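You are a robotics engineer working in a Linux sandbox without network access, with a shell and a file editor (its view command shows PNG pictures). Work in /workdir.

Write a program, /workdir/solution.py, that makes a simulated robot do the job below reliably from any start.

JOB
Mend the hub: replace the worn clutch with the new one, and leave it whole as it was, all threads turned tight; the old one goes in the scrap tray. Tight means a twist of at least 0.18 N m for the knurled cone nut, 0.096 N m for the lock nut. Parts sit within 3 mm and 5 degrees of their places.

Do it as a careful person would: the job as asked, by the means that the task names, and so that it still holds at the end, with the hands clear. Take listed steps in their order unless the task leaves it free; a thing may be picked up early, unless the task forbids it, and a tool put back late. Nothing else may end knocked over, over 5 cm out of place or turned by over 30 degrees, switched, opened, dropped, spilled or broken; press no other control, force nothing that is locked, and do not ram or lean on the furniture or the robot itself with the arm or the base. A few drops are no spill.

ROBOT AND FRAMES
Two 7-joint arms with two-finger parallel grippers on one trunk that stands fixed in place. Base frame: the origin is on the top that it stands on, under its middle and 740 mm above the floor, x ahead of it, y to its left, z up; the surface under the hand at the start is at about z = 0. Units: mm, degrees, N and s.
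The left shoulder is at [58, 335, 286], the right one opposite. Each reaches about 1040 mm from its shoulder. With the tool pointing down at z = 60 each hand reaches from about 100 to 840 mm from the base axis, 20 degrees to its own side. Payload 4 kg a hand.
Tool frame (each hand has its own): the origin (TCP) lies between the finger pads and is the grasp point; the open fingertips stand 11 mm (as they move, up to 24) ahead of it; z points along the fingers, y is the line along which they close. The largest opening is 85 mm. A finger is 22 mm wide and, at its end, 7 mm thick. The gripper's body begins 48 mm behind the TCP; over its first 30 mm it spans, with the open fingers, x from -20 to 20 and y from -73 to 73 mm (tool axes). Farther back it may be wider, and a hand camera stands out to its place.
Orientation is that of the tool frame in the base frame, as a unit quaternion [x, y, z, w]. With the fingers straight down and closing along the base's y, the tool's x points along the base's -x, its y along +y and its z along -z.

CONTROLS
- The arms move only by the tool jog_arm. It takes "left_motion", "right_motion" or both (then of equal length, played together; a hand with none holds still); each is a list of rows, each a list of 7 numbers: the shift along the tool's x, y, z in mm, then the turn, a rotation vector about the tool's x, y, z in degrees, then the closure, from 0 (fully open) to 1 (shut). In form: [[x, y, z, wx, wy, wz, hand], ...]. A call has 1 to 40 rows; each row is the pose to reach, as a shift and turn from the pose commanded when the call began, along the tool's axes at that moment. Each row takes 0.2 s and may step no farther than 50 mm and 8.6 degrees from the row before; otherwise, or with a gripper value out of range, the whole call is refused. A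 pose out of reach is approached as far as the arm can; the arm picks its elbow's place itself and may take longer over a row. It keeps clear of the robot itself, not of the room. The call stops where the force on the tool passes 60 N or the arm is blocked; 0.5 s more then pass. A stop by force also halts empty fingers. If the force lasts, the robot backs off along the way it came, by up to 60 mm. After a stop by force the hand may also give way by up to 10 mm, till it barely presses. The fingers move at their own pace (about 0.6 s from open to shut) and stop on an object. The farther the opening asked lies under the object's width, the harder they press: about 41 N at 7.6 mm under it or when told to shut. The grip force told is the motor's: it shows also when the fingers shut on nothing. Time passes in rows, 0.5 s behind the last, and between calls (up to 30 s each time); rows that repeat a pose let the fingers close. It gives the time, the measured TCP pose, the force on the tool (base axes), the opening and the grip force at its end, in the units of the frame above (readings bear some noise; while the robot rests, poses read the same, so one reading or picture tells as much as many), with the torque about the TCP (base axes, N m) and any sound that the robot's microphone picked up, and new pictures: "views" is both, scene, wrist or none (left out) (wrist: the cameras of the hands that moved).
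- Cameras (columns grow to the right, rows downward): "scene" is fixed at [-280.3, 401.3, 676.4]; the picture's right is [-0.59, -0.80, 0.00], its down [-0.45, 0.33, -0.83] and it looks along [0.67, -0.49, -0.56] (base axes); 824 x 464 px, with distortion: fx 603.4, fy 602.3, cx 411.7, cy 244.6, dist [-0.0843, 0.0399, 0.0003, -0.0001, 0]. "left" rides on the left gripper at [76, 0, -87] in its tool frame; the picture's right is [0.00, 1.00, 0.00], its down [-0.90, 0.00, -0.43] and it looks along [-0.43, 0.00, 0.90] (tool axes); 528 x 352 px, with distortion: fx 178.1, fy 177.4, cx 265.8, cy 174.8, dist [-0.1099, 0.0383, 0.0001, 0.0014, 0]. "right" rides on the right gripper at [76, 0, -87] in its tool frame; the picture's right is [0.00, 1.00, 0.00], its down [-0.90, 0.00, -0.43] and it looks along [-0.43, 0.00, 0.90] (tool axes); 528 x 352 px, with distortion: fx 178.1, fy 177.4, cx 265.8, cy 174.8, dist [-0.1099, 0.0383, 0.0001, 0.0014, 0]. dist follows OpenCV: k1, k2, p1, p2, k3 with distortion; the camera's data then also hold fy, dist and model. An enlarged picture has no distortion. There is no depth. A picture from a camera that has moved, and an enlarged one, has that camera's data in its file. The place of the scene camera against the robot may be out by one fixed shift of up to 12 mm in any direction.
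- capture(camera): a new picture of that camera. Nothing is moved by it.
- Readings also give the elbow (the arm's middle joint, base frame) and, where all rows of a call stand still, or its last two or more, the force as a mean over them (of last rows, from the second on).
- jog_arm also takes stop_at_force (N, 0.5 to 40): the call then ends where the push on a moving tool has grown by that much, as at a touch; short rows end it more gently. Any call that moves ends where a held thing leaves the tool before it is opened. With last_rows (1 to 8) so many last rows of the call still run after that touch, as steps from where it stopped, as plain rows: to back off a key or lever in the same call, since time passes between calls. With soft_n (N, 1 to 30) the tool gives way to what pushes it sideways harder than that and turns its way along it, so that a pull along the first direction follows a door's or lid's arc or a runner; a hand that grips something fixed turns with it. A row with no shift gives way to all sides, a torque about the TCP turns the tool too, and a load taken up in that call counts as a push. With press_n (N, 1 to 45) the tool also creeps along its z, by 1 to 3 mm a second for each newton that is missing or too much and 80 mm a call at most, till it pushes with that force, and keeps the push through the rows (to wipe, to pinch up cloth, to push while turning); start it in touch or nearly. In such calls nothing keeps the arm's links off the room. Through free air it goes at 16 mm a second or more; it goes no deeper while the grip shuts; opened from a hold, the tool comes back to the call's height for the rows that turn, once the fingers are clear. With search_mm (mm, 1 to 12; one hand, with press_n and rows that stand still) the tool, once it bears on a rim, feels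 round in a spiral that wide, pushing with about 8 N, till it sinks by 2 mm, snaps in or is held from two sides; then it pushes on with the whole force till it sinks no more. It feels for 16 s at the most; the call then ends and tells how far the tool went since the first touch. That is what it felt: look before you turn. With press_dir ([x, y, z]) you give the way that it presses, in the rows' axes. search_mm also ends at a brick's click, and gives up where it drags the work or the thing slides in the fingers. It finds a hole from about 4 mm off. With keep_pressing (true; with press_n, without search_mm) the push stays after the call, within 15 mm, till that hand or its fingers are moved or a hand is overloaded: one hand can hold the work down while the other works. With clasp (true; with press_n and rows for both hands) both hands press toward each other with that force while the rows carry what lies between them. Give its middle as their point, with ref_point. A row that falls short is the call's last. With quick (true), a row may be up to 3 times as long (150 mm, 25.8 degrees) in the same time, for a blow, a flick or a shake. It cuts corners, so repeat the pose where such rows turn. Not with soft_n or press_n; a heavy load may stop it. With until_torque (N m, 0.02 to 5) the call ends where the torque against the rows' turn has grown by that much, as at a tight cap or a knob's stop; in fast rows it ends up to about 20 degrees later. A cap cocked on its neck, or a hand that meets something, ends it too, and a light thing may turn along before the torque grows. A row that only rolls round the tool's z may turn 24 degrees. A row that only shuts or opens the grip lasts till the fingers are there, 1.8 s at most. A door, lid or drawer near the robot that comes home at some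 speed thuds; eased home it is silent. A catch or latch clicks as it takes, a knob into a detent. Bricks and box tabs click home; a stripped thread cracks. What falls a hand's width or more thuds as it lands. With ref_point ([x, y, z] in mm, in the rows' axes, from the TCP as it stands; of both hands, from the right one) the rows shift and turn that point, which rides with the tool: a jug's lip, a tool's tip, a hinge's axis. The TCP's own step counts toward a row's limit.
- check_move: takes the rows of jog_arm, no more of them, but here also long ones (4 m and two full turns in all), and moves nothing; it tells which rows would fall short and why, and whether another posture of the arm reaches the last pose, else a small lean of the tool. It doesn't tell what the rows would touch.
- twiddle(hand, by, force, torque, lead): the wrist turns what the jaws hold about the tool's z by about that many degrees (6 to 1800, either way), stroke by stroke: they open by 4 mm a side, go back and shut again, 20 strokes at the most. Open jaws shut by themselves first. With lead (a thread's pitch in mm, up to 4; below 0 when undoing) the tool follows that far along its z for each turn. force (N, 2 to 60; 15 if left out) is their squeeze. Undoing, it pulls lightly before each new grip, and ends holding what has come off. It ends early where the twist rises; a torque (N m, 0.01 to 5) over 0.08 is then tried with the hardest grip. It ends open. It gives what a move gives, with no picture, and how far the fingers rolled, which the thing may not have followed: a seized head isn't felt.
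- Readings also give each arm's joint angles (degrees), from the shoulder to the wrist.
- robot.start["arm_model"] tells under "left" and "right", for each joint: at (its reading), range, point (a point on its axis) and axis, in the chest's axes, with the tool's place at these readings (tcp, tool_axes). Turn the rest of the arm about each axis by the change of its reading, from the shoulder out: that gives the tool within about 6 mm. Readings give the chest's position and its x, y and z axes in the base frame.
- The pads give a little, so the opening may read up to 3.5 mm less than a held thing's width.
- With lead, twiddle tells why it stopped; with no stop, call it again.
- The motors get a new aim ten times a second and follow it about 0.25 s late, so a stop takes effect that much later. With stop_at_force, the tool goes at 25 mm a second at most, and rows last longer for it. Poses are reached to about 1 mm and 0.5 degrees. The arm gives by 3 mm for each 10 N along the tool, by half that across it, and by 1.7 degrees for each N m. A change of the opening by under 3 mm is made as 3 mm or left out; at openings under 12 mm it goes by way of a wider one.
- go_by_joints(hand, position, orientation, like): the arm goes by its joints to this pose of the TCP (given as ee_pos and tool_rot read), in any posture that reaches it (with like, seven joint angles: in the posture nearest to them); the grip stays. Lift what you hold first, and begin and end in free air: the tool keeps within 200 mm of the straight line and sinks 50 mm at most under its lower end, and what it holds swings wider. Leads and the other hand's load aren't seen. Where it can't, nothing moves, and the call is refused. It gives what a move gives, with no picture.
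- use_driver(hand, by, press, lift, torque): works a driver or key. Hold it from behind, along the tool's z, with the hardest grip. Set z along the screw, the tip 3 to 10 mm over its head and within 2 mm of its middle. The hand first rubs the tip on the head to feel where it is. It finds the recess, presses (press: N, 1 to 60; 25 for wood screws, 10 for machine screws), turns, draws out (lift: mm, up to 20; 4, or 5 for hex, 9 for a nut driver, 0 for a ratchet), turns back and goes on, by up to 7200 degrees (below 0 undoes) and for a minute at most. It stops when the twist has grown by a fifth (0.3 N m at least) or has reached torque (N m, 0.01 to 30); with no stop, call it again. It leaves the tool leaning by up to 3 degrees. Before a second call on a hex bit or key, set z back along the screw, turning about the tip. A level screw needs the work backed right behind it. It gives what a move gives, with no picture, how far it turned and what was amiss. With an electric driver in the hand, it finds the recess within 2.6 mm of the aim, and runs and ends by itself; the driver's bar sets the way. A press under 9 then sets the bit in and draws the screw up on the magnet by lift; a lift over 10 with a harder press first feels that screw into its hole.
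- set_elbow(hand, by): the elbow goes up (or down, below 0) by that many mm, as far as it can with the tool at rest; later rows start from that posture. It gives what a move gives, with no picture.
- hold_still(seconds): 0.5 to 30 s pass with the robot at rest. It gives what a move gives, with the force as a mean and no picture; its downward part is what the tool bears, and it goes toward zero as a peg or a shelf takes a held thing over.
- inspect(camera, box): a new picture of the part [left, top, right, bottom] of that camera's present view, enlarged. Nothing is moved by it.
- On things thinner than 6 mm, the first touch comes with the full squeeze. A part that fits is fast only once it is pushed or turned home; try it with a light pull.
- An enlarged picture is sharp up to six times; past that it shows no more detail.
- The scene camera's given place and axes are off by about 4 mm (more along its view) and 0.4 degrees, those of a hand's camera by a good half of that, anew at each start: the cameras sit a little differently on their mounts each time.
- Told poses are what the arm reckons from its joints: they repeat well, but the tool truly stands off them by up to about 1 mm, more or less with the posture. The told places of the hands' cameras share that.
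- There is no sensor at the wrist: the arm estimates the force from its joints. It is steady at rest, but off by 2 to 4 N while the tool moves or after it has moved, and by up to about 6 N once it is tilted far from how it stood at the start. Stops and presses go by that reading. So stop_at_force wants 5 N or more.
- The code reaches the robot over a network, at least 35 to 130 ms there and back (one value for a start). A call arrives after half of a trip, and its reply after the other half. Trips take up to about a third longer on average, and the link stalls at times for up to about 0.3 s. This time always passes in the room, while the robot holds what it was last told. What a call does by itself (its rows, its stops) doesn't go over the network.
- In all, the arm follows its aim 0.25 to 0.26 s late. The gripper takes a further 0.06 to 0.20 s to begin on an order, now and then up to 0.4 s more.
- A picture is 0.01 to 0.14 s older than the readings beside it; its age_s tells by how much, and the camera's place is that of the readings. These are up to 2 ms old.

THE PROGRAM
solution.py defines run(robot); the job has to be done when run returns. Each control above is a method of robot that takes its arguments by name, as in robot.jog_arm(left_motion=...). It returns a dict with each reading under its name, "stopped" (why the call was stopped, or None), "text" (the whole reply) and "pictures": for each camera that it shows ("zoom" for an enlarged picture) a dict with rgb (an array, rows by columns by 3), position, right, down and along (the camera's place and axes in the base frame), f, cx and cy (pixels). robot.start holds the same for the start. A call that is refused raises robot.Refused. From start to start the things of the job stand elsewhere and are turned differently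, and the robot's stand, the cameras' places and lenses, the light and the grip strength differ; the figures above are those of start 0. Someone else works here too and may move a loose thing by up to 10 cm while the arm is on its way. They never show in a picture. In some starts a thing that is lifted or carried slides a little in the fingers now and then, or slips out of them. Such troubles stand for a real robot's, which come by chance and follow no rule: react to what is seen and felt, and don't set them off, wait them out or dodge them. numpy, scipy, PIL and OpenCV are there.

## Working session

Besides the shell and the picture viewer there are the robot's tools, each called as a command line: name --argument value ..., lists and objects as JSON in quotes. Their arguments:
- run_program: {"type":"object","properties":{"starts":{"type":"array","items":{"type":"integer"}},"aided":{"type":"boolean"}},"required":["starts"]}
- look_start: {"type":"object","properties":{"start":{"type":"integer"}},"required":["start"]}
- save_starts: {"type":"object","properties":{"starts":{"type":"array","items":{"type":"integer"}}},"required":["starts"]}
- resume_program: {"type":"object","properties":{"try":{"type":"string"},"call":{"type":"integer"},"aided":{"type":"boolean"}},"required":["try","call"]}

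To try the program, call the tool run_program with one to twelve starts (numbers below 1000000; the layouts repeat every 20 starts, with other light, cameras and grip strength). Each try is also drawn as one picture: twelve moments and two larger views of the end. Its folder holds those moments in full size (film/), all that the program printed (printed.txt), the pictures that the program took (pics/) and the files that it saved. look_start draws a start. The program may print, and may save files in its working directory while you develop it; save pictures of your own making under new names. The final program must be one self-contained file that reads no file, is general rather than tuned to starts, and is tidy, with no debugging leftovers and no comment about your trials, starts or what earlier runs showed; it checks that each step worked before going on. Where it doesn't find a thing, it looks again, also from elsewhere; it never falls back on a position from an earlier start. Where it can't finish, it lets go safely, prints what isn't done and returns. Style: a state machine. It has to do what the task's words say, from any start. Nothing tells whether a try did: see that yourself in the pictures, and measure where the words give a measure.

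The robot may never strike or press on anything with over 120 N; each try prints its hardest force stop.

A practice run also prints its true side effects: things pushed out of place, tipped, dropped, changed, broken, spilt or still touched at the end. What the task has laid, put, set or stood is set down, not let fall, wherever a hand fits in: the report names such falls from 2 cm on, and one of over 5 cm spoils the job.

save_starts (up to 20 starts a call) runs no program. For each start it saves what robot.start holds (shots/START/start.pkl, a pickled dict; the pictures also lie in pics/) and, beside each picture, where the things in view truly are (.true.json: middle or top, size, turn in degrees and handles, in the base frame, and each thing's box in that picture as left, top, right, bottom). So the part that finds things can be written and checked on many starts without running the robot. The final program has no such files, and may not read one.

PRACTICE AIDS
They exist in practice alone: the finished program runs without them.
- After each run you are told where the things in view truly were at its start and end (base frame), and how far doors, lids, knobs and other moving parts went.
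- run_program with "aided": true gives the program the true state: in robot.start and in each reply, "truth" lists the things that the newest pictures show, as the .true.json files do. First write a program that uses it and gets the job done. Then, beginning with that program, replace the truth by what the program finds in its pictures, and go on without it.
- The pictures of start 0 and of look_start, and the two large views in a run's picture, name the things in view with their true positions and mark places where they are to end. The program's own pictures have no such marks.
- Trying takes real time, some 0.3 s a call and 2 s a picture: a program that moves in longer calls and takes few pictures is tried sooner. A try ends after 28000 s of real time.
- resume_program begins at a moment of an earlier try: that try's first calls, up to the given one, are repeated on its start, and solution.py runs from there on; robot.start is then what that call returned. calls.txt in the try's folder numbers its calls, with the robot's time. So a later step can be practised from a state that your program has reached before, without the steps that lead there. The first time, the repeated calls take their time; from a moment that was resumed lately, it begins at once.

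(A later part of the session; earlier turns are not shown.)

```bash
cd /workdir && cat dev/src/25_parts.py dev/src/30_table.py dev/src/40_arm.py
```

```text
# ---------------------------------------------------------------- the hand and the hub's parts

FULL_OPENING = 85.0
CAMERA = np.array([76.0, 0.0, -87.0])
LEANS = (-42.0, 72.0)


def fingertip(width):
    """How far the fingertips stand ahead of the TCP; the fingers swing on 57 mm links."""
    return np.sqrt(57.15 ** 2 - (width / 2 - 5.5) ** 2) - 33.15


def hand_balls(width):
    """Balls (x, y, z, radius) in the tool frame that fill the hand and the wrist."""
    half = width / 2
    fingers = [(x, side * y, z, radius) for side in (-1, 1) for x, y, z, radius in (
        (-6, half + 4, fingertip(width) - 6, 6), (6, half + 4, fingertip(width) - 6, 6),
        (0, half + 6, -5, 13), (0, half + 12, -25, 18), (0, 0.5 * half + 28, -60, 26))]
    wrist = [(0, 0, z, 46) for z in range(-100, -330, -45)]
    return np.array(fingers + wrist + [(*CAMERA, 28), (45, 0, -120, 35), (45, 0, -175, 35)], float)


def above(floor, tool, width):
    """The tool's pose, raised as far as it takes to keep the fingertips off that level."""
    lowest = tool.place([(x, 0, fingertip(width)) for x in (-11, 11)])[:, 2].min()
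    return tool.shifted(max(floor + 1.5 - lowest, 0) * UP)


@dataclass(frozen=True)
class Grip:
    """A way to hold a part: `point` of the tool lies on its axis, `height` from its foot."""
    width: float
    height: float
    lean: float = 0.0
    point: tuple = (0.0, 0.0, 0.0)

    @property
    def opening(self):
        return min(self.width + 18, FULL_OPENING)

    def tool(self, pose, yaw):
        rot = pointing_down(yaw, self.lean)
        return Pose(pose.place(self.height * UP) - rot @ self.point, rot)


@dataclass(frozen=True, eq=False)
class Part:
    """A loose part of the hub.

    seat: the height of its foot in the hub. grip: how it is held to go on or come off.
    girth, waists: its width where it is widest, and the highest and lowest place of that.
    tilts: those at which it may come to rest on a table.
    """
    name: str
    shape: Shape
    seat: float
    grip: Grip
    girth: float
    waists: tuple
    tilts: tuple

    @property
    def way_up(self):
        """The tilts at which it may be let go, best first. A disc can't lie on its side; it topples."""
        return (0, 90, 180) if 90 in self.tilts else (0, 70, 180)

    def yaws(self, pose):
        """The tool's yaws at which the fingers meet it squarely while it stands on an end."""
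        return pose.spin + 90 + np.arange(0, 360, 360 / (self.shape.sides or 36))

    def grips(self, pose):
        """Ways to take it as it lies, each a grip and its yaws; those that set it upright come first."""
        ways = [self.yaws(pose)] if pose.on_end else [[bearing(pose.axis)], [bearing(-pose.axis)]]
        grips = [(self.grip, ways[0])] if pose.tilt < 15 else []
        for lean in (self.way_up[1] - 110, 0, 35):
            grip = Grip(self.girth, self.waists[pose.tilt > 135], lean, (0, 0, fingertip(self.girth) - 8))
            grips += [(grip, yaws) for yaws in ways]
        return grips


AXLE_TOP = 154.0
AXLE = Shape([Section(0, AXLE_TOP - 1.5, 4.5), Section(AXLE_TOP - 1.5, AXLE_TOP, 4.5, taper=-1)])
PITCH = 1.0
THREAD = 6 * 360.0

LOCK_NUT = Part(
    "lock nut", Shape([Section(0, 10, 9.5, sides=6)], [Section(0, 10, 5.0)]),
    seat=140, grip=Grip(18.9, 25.8), girth=20.5, waists=(5, 5), tilts=(0, 90))
CONE_NUT = Part(
    "cone nut", Shape([Section(0, 1.3, 9.25), Section(1.3, 12, 12.6)], [Section(0, 12, 5.0)]),
    seat=128, grip=Grip(24.8, 25.8), girth=24.8, waists=(6, 6), tilts=(0, 90, 180))
SPROCKET = Part(
    "sprocket", Shape([Section(0, 15, 12.75), Section(15, 18.5, 21), Section(18.5, 21.5, 38.6, sides=18),
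                       Section(21.5, 31.6, 17.5)], [Section(0, 31.6, 5.5)]),
    seat=96, grip=Grip(34.9, 46.5), girth=75.5, waists=(20, 20), tilts=(0, 36, 180))
SHELL = Part(
    "shell", Shape([Section(0, 6, 22.5), Section(6, 9, 30.5), Section(9, 61, 21.5), Section(61, 64, 30.5),
                    Section(64, 73.6, 22.5)],
                   [Section(0, 58, 18.5), Section(58, 72.5, 13.5), Section(72.5, 73.6, 13.5, taper=1)]),
    seat=37, grip=Grip(44.9, 87.5), girth=60.5, waists=(62.5, 7.5), tilts=(0, 90, 180))
# The axle is too long for the hand to reach a clutch from straight above, so the hand leans.
NEW_CLUTCH, WORN_CLUTCH = (Part(
    name, Shape([Section(0, 13, 16.3), Section(13, 24, 16.3, taper=taper)], [Section(0, 24, 5.5)]),
    seat=67, grip=Grip(31.6, 10, lean=35, point=(-4.5, 0, 19)), girth=31.6, waists=(7, 7), tilts=(0, 90, 107, 180))
    for name, taper in (("new clutch", -0.28), ("worn clutch", -0.38)))
NUTS = (CONE_NUT, LOCK_NUT)
MENDED = (NEW_CLUTCH, SHELL, SPROCKET, CONE_NUT, LOCK_NUT)

TRAY_SIZE, TRAY_RIM, TRAY_FLOOR = np.array([110, 130]), 28.0, 4.0


# ---------------------------------------------------------------- the table

class Table:
    """What stands on the table, carved out of pictures: space seen against bare wood is empty."""
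    CELL = 10.0
    XS, YS, ZS = np.arange(-200, 800, CELL), np.arange(-600, 550, CELL), np.arange(0, 290, CELL)
    GROUND = np.stack(np.meshgrid(XS, YS, [0.0], indexing="ij"), -1)[:, :, 0]

    def __init__(self):
        self.space = np.stack(np.meshgrid(self.XS, self.YS, self.ZS, indexing="ij"), -1)
        self.empty = np.zeros(self.space.shape[:3], bool)
        self.ceiling = np.full(self.GROUND.shape[:2], np.inf)
        self.views = []
        self.heights = self.room = None

    def add(self, view):
        colours = Colours(view)
        self.views.append((view, colours))
        labels, _ = ndimage.label(cv2.morphologyEx(colours.wood.astype(np.uint8), cv2.MORPH_OPEN, disc(2)))
        large = np.bincount(labels.ravel()) > 400
        large[0] = False
        self.empty |= view.read(large[labels], self.space) > 0.9
        self.rebuild()

    def cap(self, cells, height):
        """Take these cells as no higher than this: what stands there is known by itself."""
        self.ceiling[cells] = height
        self.rebuild()

    def rebuild(self):
        heights = np.minimum(np.cumprod(~self.empty, axis=2).sum(axis=2) * self.CELL, self.ceiling)
        x, y = self.GROUND[..., 0], np.abs(self.GROUND[..., 1])
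        mast = np.select([(x <= 20) & (y <= 20), (x <= 70) & (y <= 30), np.hypot(x, y) <= 50], [500, 115, 85])
        self.heights = np.maximum(heights, mast)
        solid = np.arange(0, 600, self.CELL) < self.heights[..., None]
        self.room = ndimage.distance_transform_edt(~solid) * self.CELL - self.CELL / 2

    def within(self, xy, radius):
        return np.hypot(self.GROUND[..., 0] - xy[0], self.GROUND[..., 1] - xy[1]) <= radius

    def evidence(self, colour, height, since=0):
        """Per cell, the share of the views that show this colour at that height over it."""
        points, views = self.GROUND + height * UP, self.views[since:]
        votes = sum(view.read(getattr(colours, colour) * (view.covered == 0), points) for view, colours in views)
        return votes / np.maximum(sum(view.read(view.covered == 0, points) for view, _ in views), 2.5)

    def peaks(self, scores, apart, least):
        """The places of the highest scores, best first."""
        scores = scores.copy()
        while scores.max() > least:
            place = self.GROUND[np.unravel_index(scores.argmax(), scores.shape)]
            scores[self.within(place, apart)] = least
            yield place

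    def clearance(self, points, posts):
        """How far points are from what stands here and from `posts`, each (place, radius, top)."""
        cells = (points - [self.XS[0], self.YS[0], 0]) / self.CELL
        room = ndimage.map_coordinates(self.room, np.moveaxis(cells, -1, 0), order=1, mode="nearest")
        for place, radius, top in posts:
            aside = np.linalg.norm(points[..., :2] - place[:2], axis=-1) - radius
            room = np.minimum(room, np.hypot(np.maximum(aside, 0), np.maximum(points[..., 2] - top, 0)))
        return room


# ---------------------------------------------------------------- an arm

UPPER_ARM, FOREARM, HAND = 420.8, 314.4, 309.5
ROLL_RANGE = 155.0


class Arm:
    """One arm. `aim` is the pose last commanded, from which the rows of a call count."""

    def __init__(self, robot, side):
        self.robot, self.side = robot, side
        self.reading = robot.start
        joints = robot.start["arm_model"][side]["point"]
        self.shoulder = at(joints[0], joints[1][2]) + robot.start["chest position"]
        self.aim = self.pose
        self.opening = self.width
        self.loaded = False
        self.roll = self.read("joint angles")[6] * (1 if side == "right" else -1)
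        self.roll += wrap(self.roll_of(self.aim) - self.roll)
        self.lens = dict(robot.start["pictures"][side])
        self.told_mount = self.aim.inverse() * View(self.lens).told
        self.mount = None

    def read(self, name):
        return self.reading[f"{self.side}_{name}"]

    @property
    def pose(self):
        return Pose(np.array(self.read("ee_pos"), float), Rotation.from_quat(self.read("tool_rot")).as_matrix())

    @property
    def width(self):
        return self.read("width")

    @property
    def holds(self):
        return self.read("grip_force") > 4 and self.width > self.opening + 2

    # -- posture

    def azimuth(self, place):
        return bearing(place - self.shoulder)

    def roll_of(self, pose):
        """How far the tool is turned from its camera facing away from the shoulder."""
        roll = wrap(yaw_of(pose.rot) - self.azimuth(pose.pos))
        return roll if abs(roll) <= ROLL_RANGE + 1 else self.roll + wrap(roll - self.roll)

    def over(self, place, height, roll):
        """The tool straight down over a place."""
        return Pose(at(place, height), pointing_down(self.azimuth(at(place, 0)) + roll))

    def joints(self, pose):
        """The right arm's joint angles for a pose, with the elbow straight up."""
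        wrist = pose.place([0, 0, -HAND]) - self.shoulder
        span = np.clip(np.linalg.norm(wrist), 150, UPPER_ARM + FOREARM - 0.1)
        bend = np.arccos((span ** 2 - UPPER_ARM ** 2 - FOREARM ** 2) / (2 * UPPER_ARM * FOREARM))
        lag = np.arctan2(FOREARM * np.sin(bend), UPPER_ARM + FOREARM * np.cos(bend))
        swing, pitch, bend = bearing(wrist), angle_between(wrist, UP) - np.degrees(lag), np.degrees(bend)
        hand = (turn(swing * UP) @ turn([0, pitch + bend, 0])).T @ pose.rot
        twist, roll = -bearing(hand[:, 2]), wrap(bearing(hand[2]))
        return [float(angle) for angle in (swing, pitch, 0, bend, twist, angle_between(hand[:, 2], UP), roll)]

    def reaches(self, pose):
        return 28 < self.joints(pose)[3] < 141 and abs(self.roll_of(pose)) <= ROLL_RANGE

    def strain(self, pose):
        """How near a pose brings the wrist's joints to their ends, or the hand in line with the forearm."""
        twist, flex, roll = self.joints(pose)[4:]
        return (twist / 100) ** 4 + (flex / 105) ** 8 + (roll / 110) ** 4 + max(30 - flex, 0) / 4

    @property
    def askew(self):
        """Whether the elbow has wandered aside or the wrist has flipped over."""
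        joints = self.read("joint angles")
        return abs(joints[2]) > 25 or abs(joints[4]) > 135 or joints[5] < 0

    # -- moving

    def motion(self, rows):
        return {self.side + "_motion": [[*map(float, shift), *map(float, spin),
                                         float(np.clip(1 - opening / FULL_OPENING, 0, 1))]
                                        for shift, spin, opening in rows]}

    def jog(self, rows, **options):
        """Play rows of (shift, turn, opening); tells whether the last pose was reached."""
        start, (shift, spin, self.opening) = self.aim, rows[-1]
        goal = start.varied([*shift, *spin])
        self.reading = self.robot.jog_arm(**self.motion(rows), **options)
        pose, stopped = self.pose, self.reading["stopped"] or ""
        arrived = not stopped and "press_n" not in options and goal.near(pose, 5, 3)
        if "on the row's line" in stopped:
            along = unit(goal.pos - start.pos)
            self.aim = Pose(start.pos + along * (along @ (pose.pos - start.pos)), goal.rot)
        else:
            self.aim = goal if arrived else pose
        self.roll = self.roll_of(self.aim)
        if self.loaded and not self.holds:
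            raise Trouble("the part has left the fingers")
        return arrived

    def rows_to(self, poses):
        """Rows for poses that follow one another; the turn may grow past half a circle."""
        rows, last = [], np.zeros(3)
        for pose in poses:
            step = self.aim.inverse() * pose
            spin = rotvec_of(step.rot)
            last = min((spin, spin - 360 * unit(spin)), key=lambda other: np.linalg.norm(other - last))
            rows.append((step.pos, last, self.opening))
        return rows

    def way(self, start, goal, stride, swivel=8.2):
        """Poses from `start` to `goal`; the tool turns the way that its wrist has room for."""
        swing = self.azimuth(goal.pos) + self.roll_of(goal) - self.azimuth(start.pos) - self.roll_of(start)
        rest = rotvec_of((turn(swing * UP) @ start.rot).T @ goal.rot)
        length, angle = np.linalg.norm(goal.pos - start.pos), abs(swing) + np.linalg.norm(rest)
        count = int(max(length / stride, angle / swivel)) + 1
        return [Pose(start.pos + share * (goal.pos - start.pos),
                     turn(share * swing * UP) @ start.rot @ turn(share * rest))
                for share in np.arange(1, count + 1) / count]

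    def can_pass(self, corners):
        legs = zip([self.aim, *corners], corners)
        poses = [pose for start, goal in legs for pose in self.way(start, goal, 400, 45)]
        return "fall short" not in self.robot.check_move(**self.motion(self.rows_to(poses)))["text"]

    def move(self, goal, stride=40.0, **options):
        """Go straight to `goal`; tells whether it got there."""
        poses = self.way(self.aim, goal, stride)
        count = 40 if np.allclose(self.aim.rot, goal.rot, atol=0.1) else 18
        return all(self.jog(self.rows_to(poses[k:k + count]), **options) for k in range(0, len(poses), count))

    def go(self, goal, stride=40.0):
        if not self.move(goal, stride):
            raise Trouble(f"the {self.side} arm stopped short: {self.reading['stopped'] or 'no room'}")

    def settle(self, goal):
        """Go to `goal`, and make up for what the readings then still miss."""
        for _ in range(3):
            self.go(goal, stride=15)
            self.rest()
            if goal.near(self.pose, 1.2, 0.7):
                break
            self.aim = self.pose

    def feel(self, goal, force, stride=5.0):
        """Go to `goal` slowly, but stop at a touch; tells whether it got there."""
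        return self.move(goal, stride, stop_at_force=force)

    def find_hole(self):
        """Bear down lightly and feel round until the held part sinks."""
        down = (-self.aim.rot[2]).tolist()
        self.jog([((0, 0, 0), (0, 0, 0), self.opening)] * 2, press_n=8, search_mm=5, press_dir=down)

    def rest(self):
        self.reading = self.robot.hold_still(seconds=0.5)

    def swing(self, goal, joints):
        """Go to `goal` by the joints, into the posture that is nearest to these angles."""
        self.reading = self.robot.go_by_joints(hand=self.side, position=goal.pos.tolist(), like=joints,
                                               orientation=Rotation.from_matrix(goal.rot).as_quat().tolist())
        self.aim = goal if goal.near(self.pose, 3, 2) else self.pose
        self.roll = self.roll_of(self.aim)

    def spin(self, angle):
        """Turn about the tool's z; clockwise from above is positive."""
        count = int(abs(angle) / 23.9) + 1
        if not self.jog([((0, 0, 0), (0, 0, angle * (k + 1) / count), self.opening) for k in range(count)]):
            raise Trouble("the wrist can't turn")

    def fingers(self, opening):
        if abs(opening - self.opening) > 0.5:
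            self.jog([((0, 0, 0), (0, 0, 0), min(opening, FULL_OPENING))])

    # -- seeing

    def view(self, picture):
        """A picture of this hand's camera, with the fingers marked."""
        view = View(picture, self.mount)
        tool = view.told * self.told_mount.inverse()
        half, tip = self.width / 2, fingertip(self.width)
        for side in (-1, 1):
            for xs, ys, zs in (((-12, 12), (half - 0.3, half + 9), (tip - 39, tip + 0.5)),
                               ((-16, 16), (half + 3, half + 26), (-45, tip - 22))):
                view.cover(tool.place([(x, side * y, z) for x in xs for y in ys for z in zs]))
        view.cover(tool.place([(x, y, z) for x in (-22, 22) for y in (-75, 75) for z in (-75, -55)]))
        return view

    def camera(self):
        """This hand's camera as it stands now, without a new picture."""
        told = self.pose * self.told_mount
        right, down, along = told.rot.T
        return self.view({**self.lens, "position": told.pos, "right": right, "down": down, "along": along})

    def capture(self):
        self.rest()
        return self.view(self.robot.capture(camera=self.side)["pictures"][self.side])

    def zoom(self, point, reach):
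        """An enlarged picture of all within `reach` of a point."""
        self.rest()
        camera = self.camera()
        half = np.minimum(np.array([1.5, 1.0]) * reach * camera.scale(point), camera.size / 2)
        middle = np.clip(camera.pixels(point), half, camera.size - half)
        box = [int(round(edge)) for edge in (*(middle - half), *(middle + half))]
        return self.view(self.robot.inspect(camera=self.side, box=box)["pictures"]["zoom"])
```

```bash
cd /workdir && cat dev/src/50_bench.py
```

```text
# ---------------------------------------------------------------- the bench: where things are, and ways among them

HOVER = 55.0
HIGH = 320.0
ANY_YAW = np.arange(0, 360, 10.0)
SURVEY = ((250, -300), (250, -80), (250, 140), (130, 50))
OUTSKIRTS = ((60, -130), (430, -330), (470, -80), (430, 150), (250, 300), (40, 200))


class Bench:
    """The working arm with all that is known of the things around it."""

    def __init__(self, arm):
        self.arm = arm
        self.table = Table()
        self.hub = None
        self.brake_arm = []
        self.tray = None
        self.places = {}
        self.held = None
        self.hold = None
        self.goal = None
        self.shunned = []

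    def on_hub(self, pose):
        return self.hub is not None and distance(pose.pos, self.hub) < 6

    def in_tray(self, place, margin=0.0):
        return np.all(np.abs(self.tray.inverse().place(place))[..., :2] < TRAY_SIZE / 2 + margin, axis=-1)

    # -- room

    def posts(self, without=()):
        """The known things as upright cylinders: (place, radius, top)."""
        posts = []
        for part, pose in self.places.items():
            if part not in without:
                corners, middle = pose.place(part.shape.corners), pose.place(part.shape.middle)
                posts.append((middle, np.linalg.norm((corners - middle)[:, :2], axis=1).max(), corners[:, 2].max()))
        if self.tray is not None and "tray" not in without:
            posts += [(self.tray.place([x, y, 0]), 35, TRAY_RIM) for x in (-27, 27) for y in (-37, 0, 37)]
        if self.hub is not None and "hub" not in without:
            posts += [(self.hub, 6, AXLE_TOP), (self.hub, 20, 67)]
            if "brake arm" not in without:
                posts += [(place, 20, 38) for place in self.brake_arm]
        return posts

    def room(self, poses, width, without=()):
        """For each pose of the tool, the clearance of each ball of the hand."""
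        balls = hand_balls(width)
        points = np.array([pose.place(balls[:, :3]) for pose in poses])
        return self.table.clearance(points, self.posts(without)) - balls[:, 3]

    def is_clear(self, poses):
        """Whether the hand and its load have room at all these poses."""
        if self.held:
            load = np.array([(pose * self.hold).place(self.held.shape.corners[::7]) for pose in poses])
            if self.table.clearance(load, self.posts()).min() < 9:
                return False
        return self.room(poses, self.arm.opening).min() > 15

    def ranked(self, groups, width, without=(), least=0.0):
        """Group by group, the best of the poses that the arm reaches from above with at least that clearance."""
        arm, ranked = self.arm, []
        for poses in groups:
            costs = []
            for pose in filter(arm.reaches, poses):
                room = self.room([pose.shifted(rise * UP) for rise in (0, 40, 100)], width, without)
                if room.min() >= least and not any(pose.near(other, 20, 19) for other in self.shunned):
                    strain = abs(arm.roll_of(pose) - arm.roll) / 100 + arm.strain(pose)
                    costs.append(((np.maximum(35 - room, 0) ** 2).sum() / 100 + strain, pose))
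            ranked += [pose for _, pose in sorted(costs, key=lambda entry: entry[0])[:24 // len(groups)]]
        return ranked

    def free_spots(self, part):
        """Bare places near the hub, in easy reach, with room for the hand on all sides; the best first."""
        table, ground = self.table, self.table.GROUND
        room = np.minimum(table.clearance(ground, self.posts()), table.clearance(ground + 120 * UP, []) - 30)
        room -= part.shape.radius
        reach = np.linalg.norm(ground[..., :2] - self.arm.shoulder[:2], axis=-1)
        scores = np.minimum(room, 72) - 0.12 * np.linalg.norm(ground - self.hub, axis=-1)
        usable = (room > 15) & (reach > 300) & (reach < 600) & (ground[..., 0] > 100) & (np.abs(ground[..., 1]) < 340)
        return list(table.peaks(np.where(usable, scores, -999), 60, -999))[:6]

    # -- ways

    def route(self, goal):
        """The corners of a way up, across at the lowest level that is clear, and down."""
        arm = self.arm
        lowest = max(arm.aim.pos[2], goal.pos[2])
        for level in np.arange(lowest, max(lowest + 1, 440), 20):
            start, end = (Pose(at(pose.pos, level), pose.rot) for pose in (arm.aim, goal))
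            if self.is_clear([start] + arm.way(start, end, 15)):
                break
        return [start, end, goal]

    def travel(self, goal):
        for pose in self.route(goal):
            if not pose.near(self.arm.aim, 0.2, 0.1):
                self.arm.go(pose, stride=30 if self.held else 45)

    def straighten(self, toward):
        """Rise, and go by the joints into a posture with the elbow straight up, high over a pose."""
        arm, level = self.arm, HIGH + (60 if self.held else 0)
        if arm.aim.pos[2] < level - 15:
            arm.move(Pose(at(arm.aim.pos, level), pointing_down(yaw_of(arm.aim.rot))))
        if arm.aim.pos[2] < level - 15:
            raise Trouble("the arm can't rise")
        reach = np.clip(distance(toward.pos, arm.shoulder), 330, 540)
        goal = arm.over(arm.shoulder + reach * heading(arm.azimuth(toward.pos)), level,
                        np.clip(arm.roll_of(toward), -125, 125))
        with suppress(arm.robot.Refused):
            arm.swing(goal, arm.joints(goal))

    def approach(self, ranked, height):
        """Go that high over the first of the ranked poses that the arm can really take, and give it."""
        if not ranked:
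            return None
        for afresh in [True] if self.arm.askew and not self.held else [False, True]:
            if afresh:
                self.straighten(ranked[0])
            for pose in ranked:
                if self.arm.can_pass(self.route(pose.shifted(height * UP)) + [pose]):
                    self.goal = pose
                    self.travel(pose.shifted(height * UP))
                    return pose
        return None

    def placings(self, spot, tilt, steepest=LEANS[1]):
        """The tool's poses at which the held part rests on a spot at that tilt."""
        upright_lean = np.degrees(np.arctan2(self.hold.axis[0], -self.hold.axis[2]))
        leans = [wrap(upright_lean + side * tilt) for side in (-1, 1)]
        lean = min(leans, key=lambda lean: abs(lean - 15))
        if not LEANS[0] - 8 < lean < steepest + 8:
            return []
        rots = [pointing_down(yaw, np.clip(lean, LEANS[0], steepest)) for yaw in ANY_YAW]
        tools = [self.held.shape.resting(spot, rot @ self.hold.rot) * self.hold.inverse() for rot in rots]
        return [above(spot[2], tool, self.arm.width) for tool in tools]

    # -- looking

    def look_from(self, place, height):
        """Put the camera over a place, with the TCP at that height or more; tells whether it got there."""
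        rots = [pointing_down(yaw, 12) for yaw in ANY_YAW[::2]]
        groups = [[Pose(at(place - rot @ CAMERA, height + rise), rot) for rot in rots] for rise in (0, 50, 100, 150)]
        return self.approach(self.ranked(groups, self.arm.opening, least=10), 0) is not None

    def sweeps(self, near=None):
        """Look ever more widely; after each round, give the number of the first view that counts."""
        rounds = [SURVEY, OUTSKIRTS]
        if near is None:
            yield 0
        else:
            rounds.insert(0, [near + 90 * heading(angle) for angle in (0, 90, 180, 270)])
        since = len(self.table.views)
        for places in rounds:
            for place in places:
                if self.look_from(at(place, 0), 300):
                    self.table.add(self.arm.capture())
            yield since

    def odd_spots(self, part, since):
        """Places where the views agree on a small thing that isn't known."""
        table, ground = self.table, self.table.GROUND
        odd = table.evidence("odd", min(part.shape.height, 30) * 0.8, since)
        scores = ndimage.gaussian_filter(odd, part.shape.radius / 22) - 0.7 * ndimage.median_filter(odd, 9)
        known = [(place, radius, 60) for place, radius, _ in self.posts(["tray", "brake arm"])]
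        scores *= (table.clearance(ground + 45 * UP, known) > 8) & table.within(self.hub, 480)
        scores *= np.where(self.in_tray(ground, 20) & ~self.in_tray(ground, -15), 0.3, 1)
        return list(table.peaks(scores, 45, 0.15))

    def blinds(self, part, pose):
        """What hides a part that sits on the hub."""
        if not self.on_hub(pose):
            return []
        over = [(other.shape, upright(pose.pos, other.seat, where.spin))
                for other, where in self.places.items() if self.on_hub(where) and other.seat > part.seat]
        return over + [(AXLE, upright(pose.pos))]

    def fit_part(self, view, part, guesses, reach, rise):
        """A part's best pose within `reach` of the guesses and about `rise` of their height, and its match."""
        shape = part.shape
        pose, _ = search(view, shape, guesses, reach, self.blinds(part, guesses[0]))
        spin = 4 if shape.sides or not pose.on_end else 0.01
        return refine(view, shape, pose, [2, 2, rise, 0.01, 0.01, spin], self.blinds(part, pose))

    def sight(self, part, guess, reach, rise=1.0):
        """Look for a part near a guessed pose; gives its pose and how well it matches."""
        view = self.arm.zoom(guess.place(part.shape.middle), part.shape.size + reach + 5)
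        return self.fit_part(view, part, spins(part.shape, guess), reach, rise)

    def identify(self, part, place):
        """Look for a part near a place, however it may lie; gives its pose and how well it matches."""
        shape, fits = part.shape, []
        place = at(place, TRAY_FLOOR if self.in_tray(place) else 0)
        view = self.arm.zoom(place + shape.middle, shape.size + 28)
        for tilt in part.tilts:
            poses = [shape.resting(place, turn(way * UP) @ turn([0, tilt, 0])) for way in ANY_YAW]
            guesses = spins(shape, poses[0]) if poses[0].on_end else poses
            fits.append(self.fit_part(view, part, guesses, 25, self.unevenness(place)))
        return max(fits, key=lambda fit: fit[1])

    def unevenness(self, place):
        """How unsure the height of the ground is: near the hub a part may lie on its plate."""
        return 3.0 if distance(place, self.hub) < 80 else 0.3

    def sight_held(self):
        """Look how the held part sits in the fingers, and note it if it has slid."""
        arm, shape = self.arm, self.held.shape
        view = arm.zoom((arm.aim * self.hold).place(shape.middle), shape.size + 12)
        tool, grasp = arm.pose, Pose(np.array([0, 0, fingertip(arm.width) - 8]), np.eye(3))
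        slides = [grasp.varied([0, 0, 0, 0, pitch, 0]) * grasp.inverse() for pitch in (0, -8, 8)]
        guesses = [(tool * slide * self.hold).shifted(-drop * UP) for slide in slides for drop in (0, 3, 6, -3)]
        fits = [refine(view, shape, search(view, shape, some, 7)[0], [2, 0.5, 2, 0.5, 3, 3 if shape.sides else 0.01],
                       axes=tool.rot) for some in (guesses[:1], guesses[1:])]
        pose, match = fits[fits[1][1] > fits[0][1] + 0.03]
        hold, ends = tool.inverse() * pose, [0 * UP, shape.height * UP]
        if match > FAIR_MATCH and np.linalg.norm(hold.place(ends) - self.hold.place(ends), axis=1).max() > 2:
            self.hold = hold

    def sight_tray(self, near):
        """Lay the tray's outline over the red near a place, and note its pose; tells whether it is there."""
        view, line = self.arm.capture(), np.arange(-220, 221, 2.5)
        if self.held:
            view.cover((self.arm.pose * self.hold).place(self.held.shape.corners))
        plane = at(near, TRAY_RIM) + np.stack(np.meshgrid(line, line, [0.0], indexing="ij"), -1)[:, :, 0]
        red = view.read((2.0 * Colours(view).red - 1) * (view.covered == 0), plane)
        patch = plane[52:-52, 52:-52] - at(near, TRAY_RIM)
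        best = least = 0.25
        for spin in range(0, 180, 5):
            outline = np.all(np.abs(patch @ turn(spin * UP))[..., :2] <= TRAY_SIZE / 2, axis=-1)
            share = cv2.filter2D(red, -1, outline.astype(np.float32), borderType=cv2.BORDER_CONSTANT) / outline.sum()
            if share.max() > best:
                best, self.tray = share.max(), upright(plane[np.unravel_index(share.argmax(), share.shape)], 0, spin)
        return best > least

    def calibrate(self, sights):
        """From the same parts seen at several turns of the wrist: the hub's axis and the camera's true seat."""
        def misses(numbers):
            mount = upright((0, 0)).varied(numbers[:6])
            rows = [numbers[:6] / [2, 2, 3, 0.25, 0.25, 0.25]]
            for view, part, pose in sights:
                mark = 0.7 * part.shape.height
                seen = view.pose.inverse().place(pose.place(mark * UP))
                miss = (view.told * mount).inverse().place(at(numbers[6:], part.seat + mark)) - seen
                depth = miss @ unit(seen)
                rows += [(miss - depth * unit(seen)) / 0.3, [depth * part.shape.radius / 25]]
            return np.concatenate(rows)

        result = least_squares(misses, [0] * 6 + list(sights[-1][2].pos[:2]), loss="soft_l1")
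        agreed = np.sqrt(np.mean(result.fun ** 2)) < 2
        if agreed:
            self.arm.mount, self.hub = upright((0, 0)).varied(result.x[:6]), at(result.x[6:], 0)
        return agreed
```

```bash
cd /workdir && cat dev/src/60_job.py
```

```text
# ---------------------------------------------------------------- the job

MOST_STEPS, MOST_TROUBLES = 200, 14


class Job:
    """The state machine. Each state does one step, checks it, and gives the next state."""

    def __init__(self, robot):
        self.robot = robot
        self.arm = Arm(robot, "right")
        self.bench = Bench(self.arm)
        self.surveyed = False
        self.stack = [WORN_CLUTCH, SHELL, SPROCKET, CONE_NUT, LOCK_NUT]
        self.undone = {nut: 0.0 for nut in NUTS}
        self.tight = set(NUTS)
        self.missing = {NEW_CLUTCH: None}
        self.first_spins = {}
        self.last_yaws = {}
        self.regrip = False

    def run(self):
        state, steps, troubles = self.next_step, 0, 0
        while state:
            steps += 1
            try:
                state = state() if steps < MOST_STEPS and troubles < MOST_TROUBLES else self.give_up()
            except (Trouble, self.robot.Refused) as trouble:
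                print(f"{state.__name__}: {trouble}")
                troubles += 1
                state = self.recover

    @property
    def scrapped(self):
        pose = self.bench.places.get(WORN_CLUTCH)
        return pose is not None and self.bench.in_tray(pose.place(WORN_CLUTCH.shape.middle))

    @property
    def wanted(self):
        """The part that is to go to its place next."""
        if not self.scrapped:
            return WORN_CLUTCH
        return MENDED[len(self.stack)] if len(self.stack) < len(MENDED) else None

    def next_step(self):
        bench, top = self.bench, self.stack[-1] if self.stack else None
        if not self.surveyed:
            return self.survey
        if self.arm.mount is None:
            return self.find_hub
        if bench.tray is None:
            return self.find_tray
        if bench.held is WORN_CLUTCH:
            return self.scrap
        if bench.held:
            return self.put_on if bench.held is self.wanted and not self.regrip else self.set_down
        if self.missing:
            return self.search_for
        if WORN_CLUTCH in self.stack:
            return self.unscrew if top in NUTS and self.undone[top] <= THREAD else self.take_off
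        if top in NUTS and top not in self.tight:
            return self.screw_on
        return self.pick_up if self.wanted else self.check

    # -- finding things

    def survey(self):
        """Put the left arm out of the way and map the table."""
        arm, table = self.arm, self.bench.table
        left = Arm(self.robot, "left")
        if not table.views:
            for each in (left, arm):
                table.add(each.view(each.lens))
            left.move(Pose(at(left.aim.pos, 460), left.aim.rot))
        left.swing(left.over(left.shoulder + 400 * heading(60), 460, -140), [-60, 10, 0, 80, 0, 90, 140])
        arm.go(Pose(at(arm.aim.pos, 430), arm.aim.rot))
        for place in SURVEY:
            rot = pointing_down(min(180, arm.azimuth(at(place, 0)) + 145) if place[0] > 200 else 90, 12)
            arm.move(Pose(at(at(place, 0) - rot @ CAMERA, 430), rot))
            table.add(arm.capture())
        self.surveyed = True
        return self.next_step

    def find_hub(self):
        """The hub is a black sprocket high over a blue plate."""
        arm, bench, table = self.arm, self.bench, self.bench.table
        for _ in bench.sweeps():
            blue = table.evidence("blue", 10)
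            scores = (ndimage.uniform_filter(table.evidence("black", 117), 7)
                      * np.minimum(ndimage.uniform_filter(blue, 13) / 0.04, 1))
            for place in list(table.peaks(scores, 70, 0.12))[:3]:
                plate = table.GROUND[(blue > 0.4) & table.within(place, 100)]
                if len(plate) < 3 or not arm.reaches(arm.over(place, HIGH, -120)):
                    continue
                bench.straighten(arm.over(place, HIGH, -120))
                table.add(arm.capture())
                pose, match = bench.sight(SPROCKET, upright(place, SPROCKET.seat), 35)
                if match > FAIR_MATCH:
                    bench.hub = at(pose.pos, 0)
                    bench.places = {part: upright(pose.pos, part.seat) for part in self.stack}
                    along = np.linalg.svd(plate - bench.hub, full_matrices=False)[2][0]
                    bench.brake_arm = [bench.hub + k * along for k in (-90, -60, -30, 30, 60, 90)]
                    table.cap(table.within(bench.hub, 85), 20)
                    return self.measure_hub
        return self.stop("the hub isn't in sight")

    def measure_hub(self):
        arm, bench = self.arm, self.bench
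        sights = []
        for height, roll in ((270, -120), (195, -120), (195, 0), (195, 120)):
            arm.spin(arm.roll - roll)
            arm.go(arm.over(bench.hub, height, roll))
            view = arm.zoom(at(bench.hub, 125), 48)
            for part in (LOCK_NUT, SPROCKET):
                pose, match = bench.fit_part(view, part, spins(part.shape, bench.places[part]), 9, rise=2)
                if match > GOOD_MATCH:
                    sights.append((view, part, pose))
                    bench.places[part] = pose
        if len(sights) < 6 or not bench.calibrate(sights):
            raise Trouble("the hub can't be measured")
        self.first_spins = {part: pose.spin for part, pose in bench.places.items()}
        bench.places = {part: upright(bench.hub, part.seat, self.first_spins[part]) for part in self.stack}
        return self.next_step

    def find_tray(self):
        bench, table = self.bench, self.bench.table
        for since in bench.sweeps():
            red = table.evidence("red", 14, since)
            for place in list(table.peaks(ndimage.uniform_filter(red, 9), 120, 0.2))[:3]:
                if bench.look_from(place, 300) and bench.sight_tray(place):
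                    table.cap(ndimage.binary_dilation(red > 0.3, iterations=2) & table.within(place, 110), 0)
                    return self.next_step
        return self.stop("the scrap tray isn't in sight")

    def search_for(self):
        """Find a part whose place isn't known: near where it was last, or anywhere on the table."""
        bench = self.bench
        part, near = next(iter(self.missing.items()))

        def places():
            if near is not None and distance(near, bench.hub) > 40:
                yield near
            for since in bench.sweeps(near):
                yield from bench.odd_spots(part, since)[:6]

        for place in places():
            if bench.look_from(place, 130 + part.shape.height):
                pose, match = bench.identify(part, place)
                if match > GOOD_MATCH:
                    bench.places[part] = pose
                    bench.table.cap(bench.table.within(pose.pos, 30) & (bench.table.heights < 60), 0)
                    del self.missing[part]
                    return self.next_step
        return self.stop(f"the {part.name} isn't in sight")

    # -- handling

    def resting(self, part):
        """A part's pose on the hub; a nut stands as high as it is undone."""
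        known = self.bench.places.get(part)
        rise = np.clip(self.undone.get(part, 0), 0, THREAD) / 360 * PITCH
        return upright(self.bench.hub, part.seat + rise, known.spin if known else 0)

    def lose(self, part, near):
        self.bench.places.pop(part, None)
        self.missing[part] = near

    def close_on(self, part, pose, width):
        """Shut the fingers on a part at `pose`."""
        arm, bench = self.arm, self.bench
        arm.fingers(width - 10)
        if abs(arm.width - width) > 2.5:
            raise Trouble(f"the fingers missed the {part.name}")
        hold = arm.pose.inverse() * pose
        bench.hold = hold.shifted([0, -hold.place(part.shape.middle)[1], 0])
        bench.held, arm.loaded = part, True
        bench.places.pop(part, None)
        self.missing.pop(part, None)
        if part in self.stack:
            self.stack.remove(part)

    def let_go(self, pose, rise):
        """Open the fingers on a part that is now at `pose`, and draw the hand up."""
        arm, bench = self.arm, self.bench
        part, bench.held, arm.loaded, self.regrip = bench.held, None, False, False
        bench.places[part], self.last_yaws[part] = pose, yaw_of(arm.aim.rot)
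        if bench.on_hub(pose):
            self.stack.append(part)
        arm.fingers(arm.width + 14)
        arm.go(arm.aim.shifted(rise * UP), stride=25)

    def lift(self, height, force):
        """Lift the held part until it is all over that height; tells whether it came freely."""
        arm, bench = self.arm, self.bench
        lowest = (arm.aim * bench.hold).place(bench.held.shape.corners)[:, 2].min()
        return lowest > height or arm.feel(arm.aim.shifted((height - lowest) * UP), force)

    def lower(self, goal):
        """Bring the held part down to `goal` until it bears; gives how far above that it stopped."""
        self.arm.feel(goal.shifted(-3.5 * UP), 9)
        return self.arm.pose.pos[2] - goal.pos[2]

    def put_down(self, place, aim):
        """Lower the held part, which hangs over a place, let go of it and see how it has come to rest."""
        arm, bench, part = self.arm, self.bench, self.bench.held
        bench.sight_held()
        pose = part.shape.resting(place, aim.rot @ bench.hold.rot)
        if self.lower(above(place[2], pose * bench.hold.inverse(), arm.width)) > 15:
            raise Trouble(f"the {part.name} met something on its way down")
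        self.let_go(pose, HOVER + 15)
        if pose.tilt < 20:
            bench.places[part], match = bench.sight(part, upright(place, place[2], pose.spin), 12, rise=0.3)
            if match > GOOD_MATCH:
                return
        self.lose(part, place)

    def over_the_axle(self, part):
        """How far over its grip on the hub the open hand is clear of the axle."""
        return AXLE_TOP + 20 - part.seat if part.grip.lean else HOVER - 10

    def reach_for(self, part, yaws):
        """Bring the open fingers round a part on the hub, at a yaw from these groups; gives the part's pose."""
        arm, bench, grip = self.arm, self.bench, part.grip
        pose = self.resting(part)
        arm.fingers(grip.opening)
        tools = [[grip.tool(pose, yaw) for yaw in group] for group in yaws]
        goal = bench.approach(bench.ranked(tools, grip.opening, ["hub", *self.stack], -5), self.over_the_axle(part))
        if goal is None:
            raise Trouble(f"the hand can't get at the {part.name}")
        seen, match = bench.sight(part, pose, 3)
        if match < FAIR_MATCH:
            raise Trouble(f"the {part.name} isn't on the hub")
        pose, yaw = upright(pose.pos, pose.pos[2], seen.spin), yaw_of(goal.rot)
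        arm.settle(grip.tool(pose, yaw + (wrap(pose.spin + 90 - yaw, 60) if part is LOCK_NUT else 0)))
        return pose

    def reach_for_nut(self, nut, way):
        """Reach for a nut with the wrist wound back; gives a stroke that way, in whole flats, that it has room for."""
        arm = self.arm
        self.reach_for(nut, [[arm.azimuth(self.bench.hub) + way * roll] for roll in range(120, 0, -20)])
        return way * min((ROLL_RANGE + way * arm.roll) // 60, 4) * 60

    def stroke(self, nut, angle, squeeze):
        """Grip a nut and turn it along its thread; then open and turn back."""
        angles = np.linspace(0, angle, int(abs(angle) / 23.9) + 2)
        rows = [((0, 0, PITCH * a / 360), (0, 0, a), nut.grip.width - squeeze) for a in angles]
        rows += [(rows[-1][0], (0, 0, a), nut.grip.width + 10) for a in angles[::-1]]
        if not self.arm.jog(rows):
            raise Trouble(f"the {nut.name} doesn't turn: {self.arm.reading['stopped'] or 'no room'}")

    def tighten(self, nut, angle, squeeze):
        """Turn a nut on in small steps; tells whether it stopped so firmly that it forced the fingers apart."""
        arm, widths = self.arm, []
        arm.fingers(nut.grip.width - squeeze)
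        if not arm.holds:
            raise Trouble(f"the fingers missed the {nut.name}")
        while len(widths) < angle / 10:
            arm.jog([((0, 0, 0), (0, 0, 10), arm.opening)] * 2)
            widths.append(arm.width)
            if widths[-1] > min(widths) + 0.5:
                return True
        arm.fingers(nut.grip.width + 10)
        arm.spin(-angle)
        return False

    # -- the steps

    def unscrew(self):
        nut = self.stack[-1]
        stroke = self.reach_for_nut(nut, -1)
        self.tight.discard(nut)
        while self.undone[nut] <= THREAD:
            self.stroke(nut, stroke, 9)
            self.undone[nut] -= stroke
        self.arm.go(self.arm.aim.shifted(self.over_the_axle(nut) * UP))
        return self.next_step

    def take_off(self, part=None):
        part = part or self.stack[-1]
        pose = self.reach_for(part, [ANY_YAW])
        self.close_on(part, pose, part.grip.width)
        if not self.lift(AXLE_TOP + 12, 20 if part in NUTS else 35):
            self.lower(part.grip.tool(pose, yaw_of(self.arm.aim.rot)))
            self.let_go(pose, self.over_the_axle(part))
            if part in NUTS:
                self.undone[part] = THREAD - 360
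            raise Trouble(f"the {part.name} doesn't come off")
        return self.next_step

    def retake(self):
        """A part that slipped near the axle may have fallen back on it."""
        return self.take_off(list(self.missing)[-1])

    def set_down(self):
        """Put the held part on the table, as nearly upright as the hand can lean."""
        bench, part = self.bench, self.bench.held
        spots = bench.free_spots(part)
        for tilt in part.way_up:
            for spot in spots:
                goal = bench.approach(bench.ranked([bench.placings(spot, tilt)], self.arm.width + 14, least=5), 30)
                if goal is not None:
                    self.put_down(spot, goal)
                    return self.next_step
        raise Trouble(f"there is no place for the {part.name}")

    def scrap(self):
        bench, aimed = self.bench, at(self.bench.tray.pos, TRAY_FLOOR)
        tools = [bench.placings(aimed, tilt, steepest=40) for tilt in WORN_CLUTCH.way_up]
        goal = bench.approach(bench.ranked(tools, self.arm.width + 14, ["tray"], -5), 110)
        if goal is None:
            raise Trouble("the hand can't get to the scrap tray")
        if not bench.sight_tray(aimed):
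            bench.tray = None
        elif distance(bench.tray.pos, aimed) < 15:
            self.arm.go(goal.shifted(40 * UP), stride=25)
            self.put_down(aimed, goal)
        return self.next_step

    def pick_up(self):
        arm, bench, part = self.arm, self.bench, self.wanted
        guess = bench.places[part]
        floor = max(guess.place(part.shape.corners)[:, 2].min(), 0)
        grips = part.grips(guess)
        if part in (SHELL, SPROCKET) and guess.tilt < 15 and part in self.last_yaws:
            grips.insert(0, (part.grip, [self.last_yaws[part]]))
        for least, (grip, yaws) in product((0, -8, -25), grips):
            tools = [above(floor, grip.tool(guess, yaw), grip.width) for yaw in yaws]
            ranked = bench.ranked([tools], grip.opening, [part], least)
            if ranked:
                arm.fingers(grip.opening)
            goal = bench.approach(ranked, HOVER)
            if goal is not None:
                break
        else:
            raise Trouble(f"the hand can't get at the {part.name}")
        pose, match = bench.sight(part, guess, 14, bench.unevenness(guess.pos))
        if match < GOOD_MATCH:
            self.lose(part, guess.pos)
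            return self.next_step
        bench.places[part] = pose
        goal = pose * guess.inverse() * goal
        arm.settle(goal.shifted(30 * UP))
        if not arm.feel(goal, 12) and arm.pose.pos[2] > goal.pos[2] + 3:
            raise Trouble("the fingers met something")
        arm.rest()
        self.close_on(part, pose, grip.width)
        self.regrip = grip is not part.grip
        self.lift(floor + 25, 20)
        return self.next_step

    def put_on(self):
        arm, bench, part = self.arm, self.bench, self.bench.held
        seat = self.resting(part)
        over = (AXLE_TOP + 4 - seat.pos[2]) * UP
        tools = [upright(seat.pos, seat.pos[2], self.first_spins.get(part, 0) + spin) * bench.hold.inverse()
                 for spin in range(0, 360, 20)]
        groups = [tools[:1], tools[1:]] if part in (SHELL, SPROCKET) else [tools]
        self.regrip = True
        goal = bench.approach(bench.ranked(groups, part.grip.opening, ["hub", *self.stack], -5), over[2] + 8)
        if goal is None:
            raise Trouble(f"the hand can't get the {part.name} to the hub")
        seat = goal * bench.hold
        bench.sight_held()
        goal = seat * bench.hold.inverse()
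        if not goal.near(part.grip.tool(seat, yaw_of(goal.rot)), 7, 10):
            raise Trouble(f"the {part.name} has slid in the fingers")
        arm.settle(goal.shifted(over))
        if not arm.feel(goal.shifted(over - 9 * UP), 6, stride=1.5):
            arm.find_hole()
            goal = Pose(at(arm.aim.pos, goal.pos[2]), arm.aim.rot)
        short = self.lower(goal)
        if short > 3:
            raise Trouble(f"the {part.name} stops {short:.0f} mm over its seat")
        self.let_go(seat, self.over_the_axle(part))
        if bench.sight(part, seat, 3)[1] < FAIR_MATCH:
            self.stack.pop()
            self.lose(part, bench.hub)
            return self.retake
        return self.next_step

    def screw_on(self):
        arm, bench, nut = self.arm, self.bench, self.stack[-1]
        squeeze = 6 if nut is LOCK_NUT else 9
        self.undone[nut] = min(self.undone[nut], THREAD)
        stroke = self.reach_for_nut(nut, 1)
        while self.undone[nut] > 100:
            angle = min(stroke, self.undone[nut] - 60)
            self.undone[nut] -= angle
            self.stroke(nut, angle, squeeze)
        if not any(self.tighten(nut, stroke, squeeze) for _ in range(6)):
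            raise Trouble(f"the {nut.name} doesn't get tight")
        self.tight.add(nut)
        self.undone[nut] = 0.0
        bench.places[nut] = self.resting(nut)
        arm.fingers(nut.grip.opening)
        arm.go(arm.aim.shifted(self.over_the_axle(nut) * UP))
        return self.next_step

    def check(self):
        """The lock nut shows by its height that all under it is seated; the worn clutch has to be in the tray."""
        arm, bench = self.arm, self.bench
        bench.approach(bench.ranked([[Pose(at(bench.hub, 205), pointing_down(yaw)) for yaw in ANY_YAW]], arm.opening), 0)
        pose, match = bench.sight(LOCK_NUT, self.resting(LOCK_NUT), 3, rise=3)
        if match < GOOD_MATCH or abs(pose.pos[2] - LOCK_NUT.seat) > 3:
            raise Trouble("the lock nut isn't on its seat")
        place = bench.places[WORN_CLUTCH].place(WORN_CLUTCH.shape.middle)
        if bench.look_from(place, 170) and bench.identify(WORN_CLUTCH, place)[1] < FAIR_MATCH:
            self.lose(WORN_CLUTCH, place)
            bench.tray = None
            return self.next_step
        self.withdraw()
        print("The hub is mended and the worn clutch is in the scrap tray.")
        return None

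    # -- troubles

    def recover(self):
        """Get the hand clear, and note a part that is gone from the fingers or a pose that failed."""
        arm, bench = self.arm, self.bench
        arm.rest()
        slipped = bench.held and not arm.holds
        if slipped:
            self.lose(bench.held, at((arm.pose * bench.hold).pos, 0))
            bench.held, arm.loaded, self.regrip = None, False, False
        elif bench.goal is not None:
            bench.shunned.append(bench.goal)
        bench.goal = None
        if bench.held:
            self.lift(AXLE_TOP + 12 if distance(arm.aim.pos, bench.hub) < 40 else 40, 35)
        else:
            if slipped or arm.holds:
                arm.fingers(arm.width + 20)
            arm.move(Pose(at(arm.aim.pos, max(arm.aim.pos[2], 210)), arm.aim.rot), stride=20)
        if slipped and distance(arm.aim.pos, bench.hub) < 120:
            return self.retake
        return self.next_step

    def withdraw(self):
        arm = self.arm
        arm.move(Pose(at(arm.aim.pos, max(arm.aim.pos[2], HIGH)), arm.aim.rot), stride=25)

    def stop(self, reason):
        print(f"Can't go on: {reason}.")
        return self.give_up

    def give_up(self):
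        """Put down what is held, get the hand clear and tell what is left to do."""
        arm, bench = self.arm, self.bench
        with suppress(Trouble, self.robot.Refused):
            self.recover()
            if bench.held:
                self.set_down()
        with suppress(Trouble, self.robot.Refused):
            if bench.held:
                arm.loaded = False
                arm.feel(Pose(at(arm.aim.pos, 25), arm.aim.rot), 9)
                arm.fingers(arm.width + 14)
            self.withdraw()
        left = [] if bench.tray is not None and self.scrapped else ["the worn clutch isn't in the scrap tray"]
        left += [f"the {part.name} isn't on the hub" for part in MENDED if part not in self.stack]
        left += [f"the {nut.name} isn't tight" for nut in NUTS if nut in self.stack and nut not in self.tight]
        print("Not done:", "; ".join(left or ["the last check of the hub failed"]))
        return None


def run(robot):
    Job(robot).run()
```

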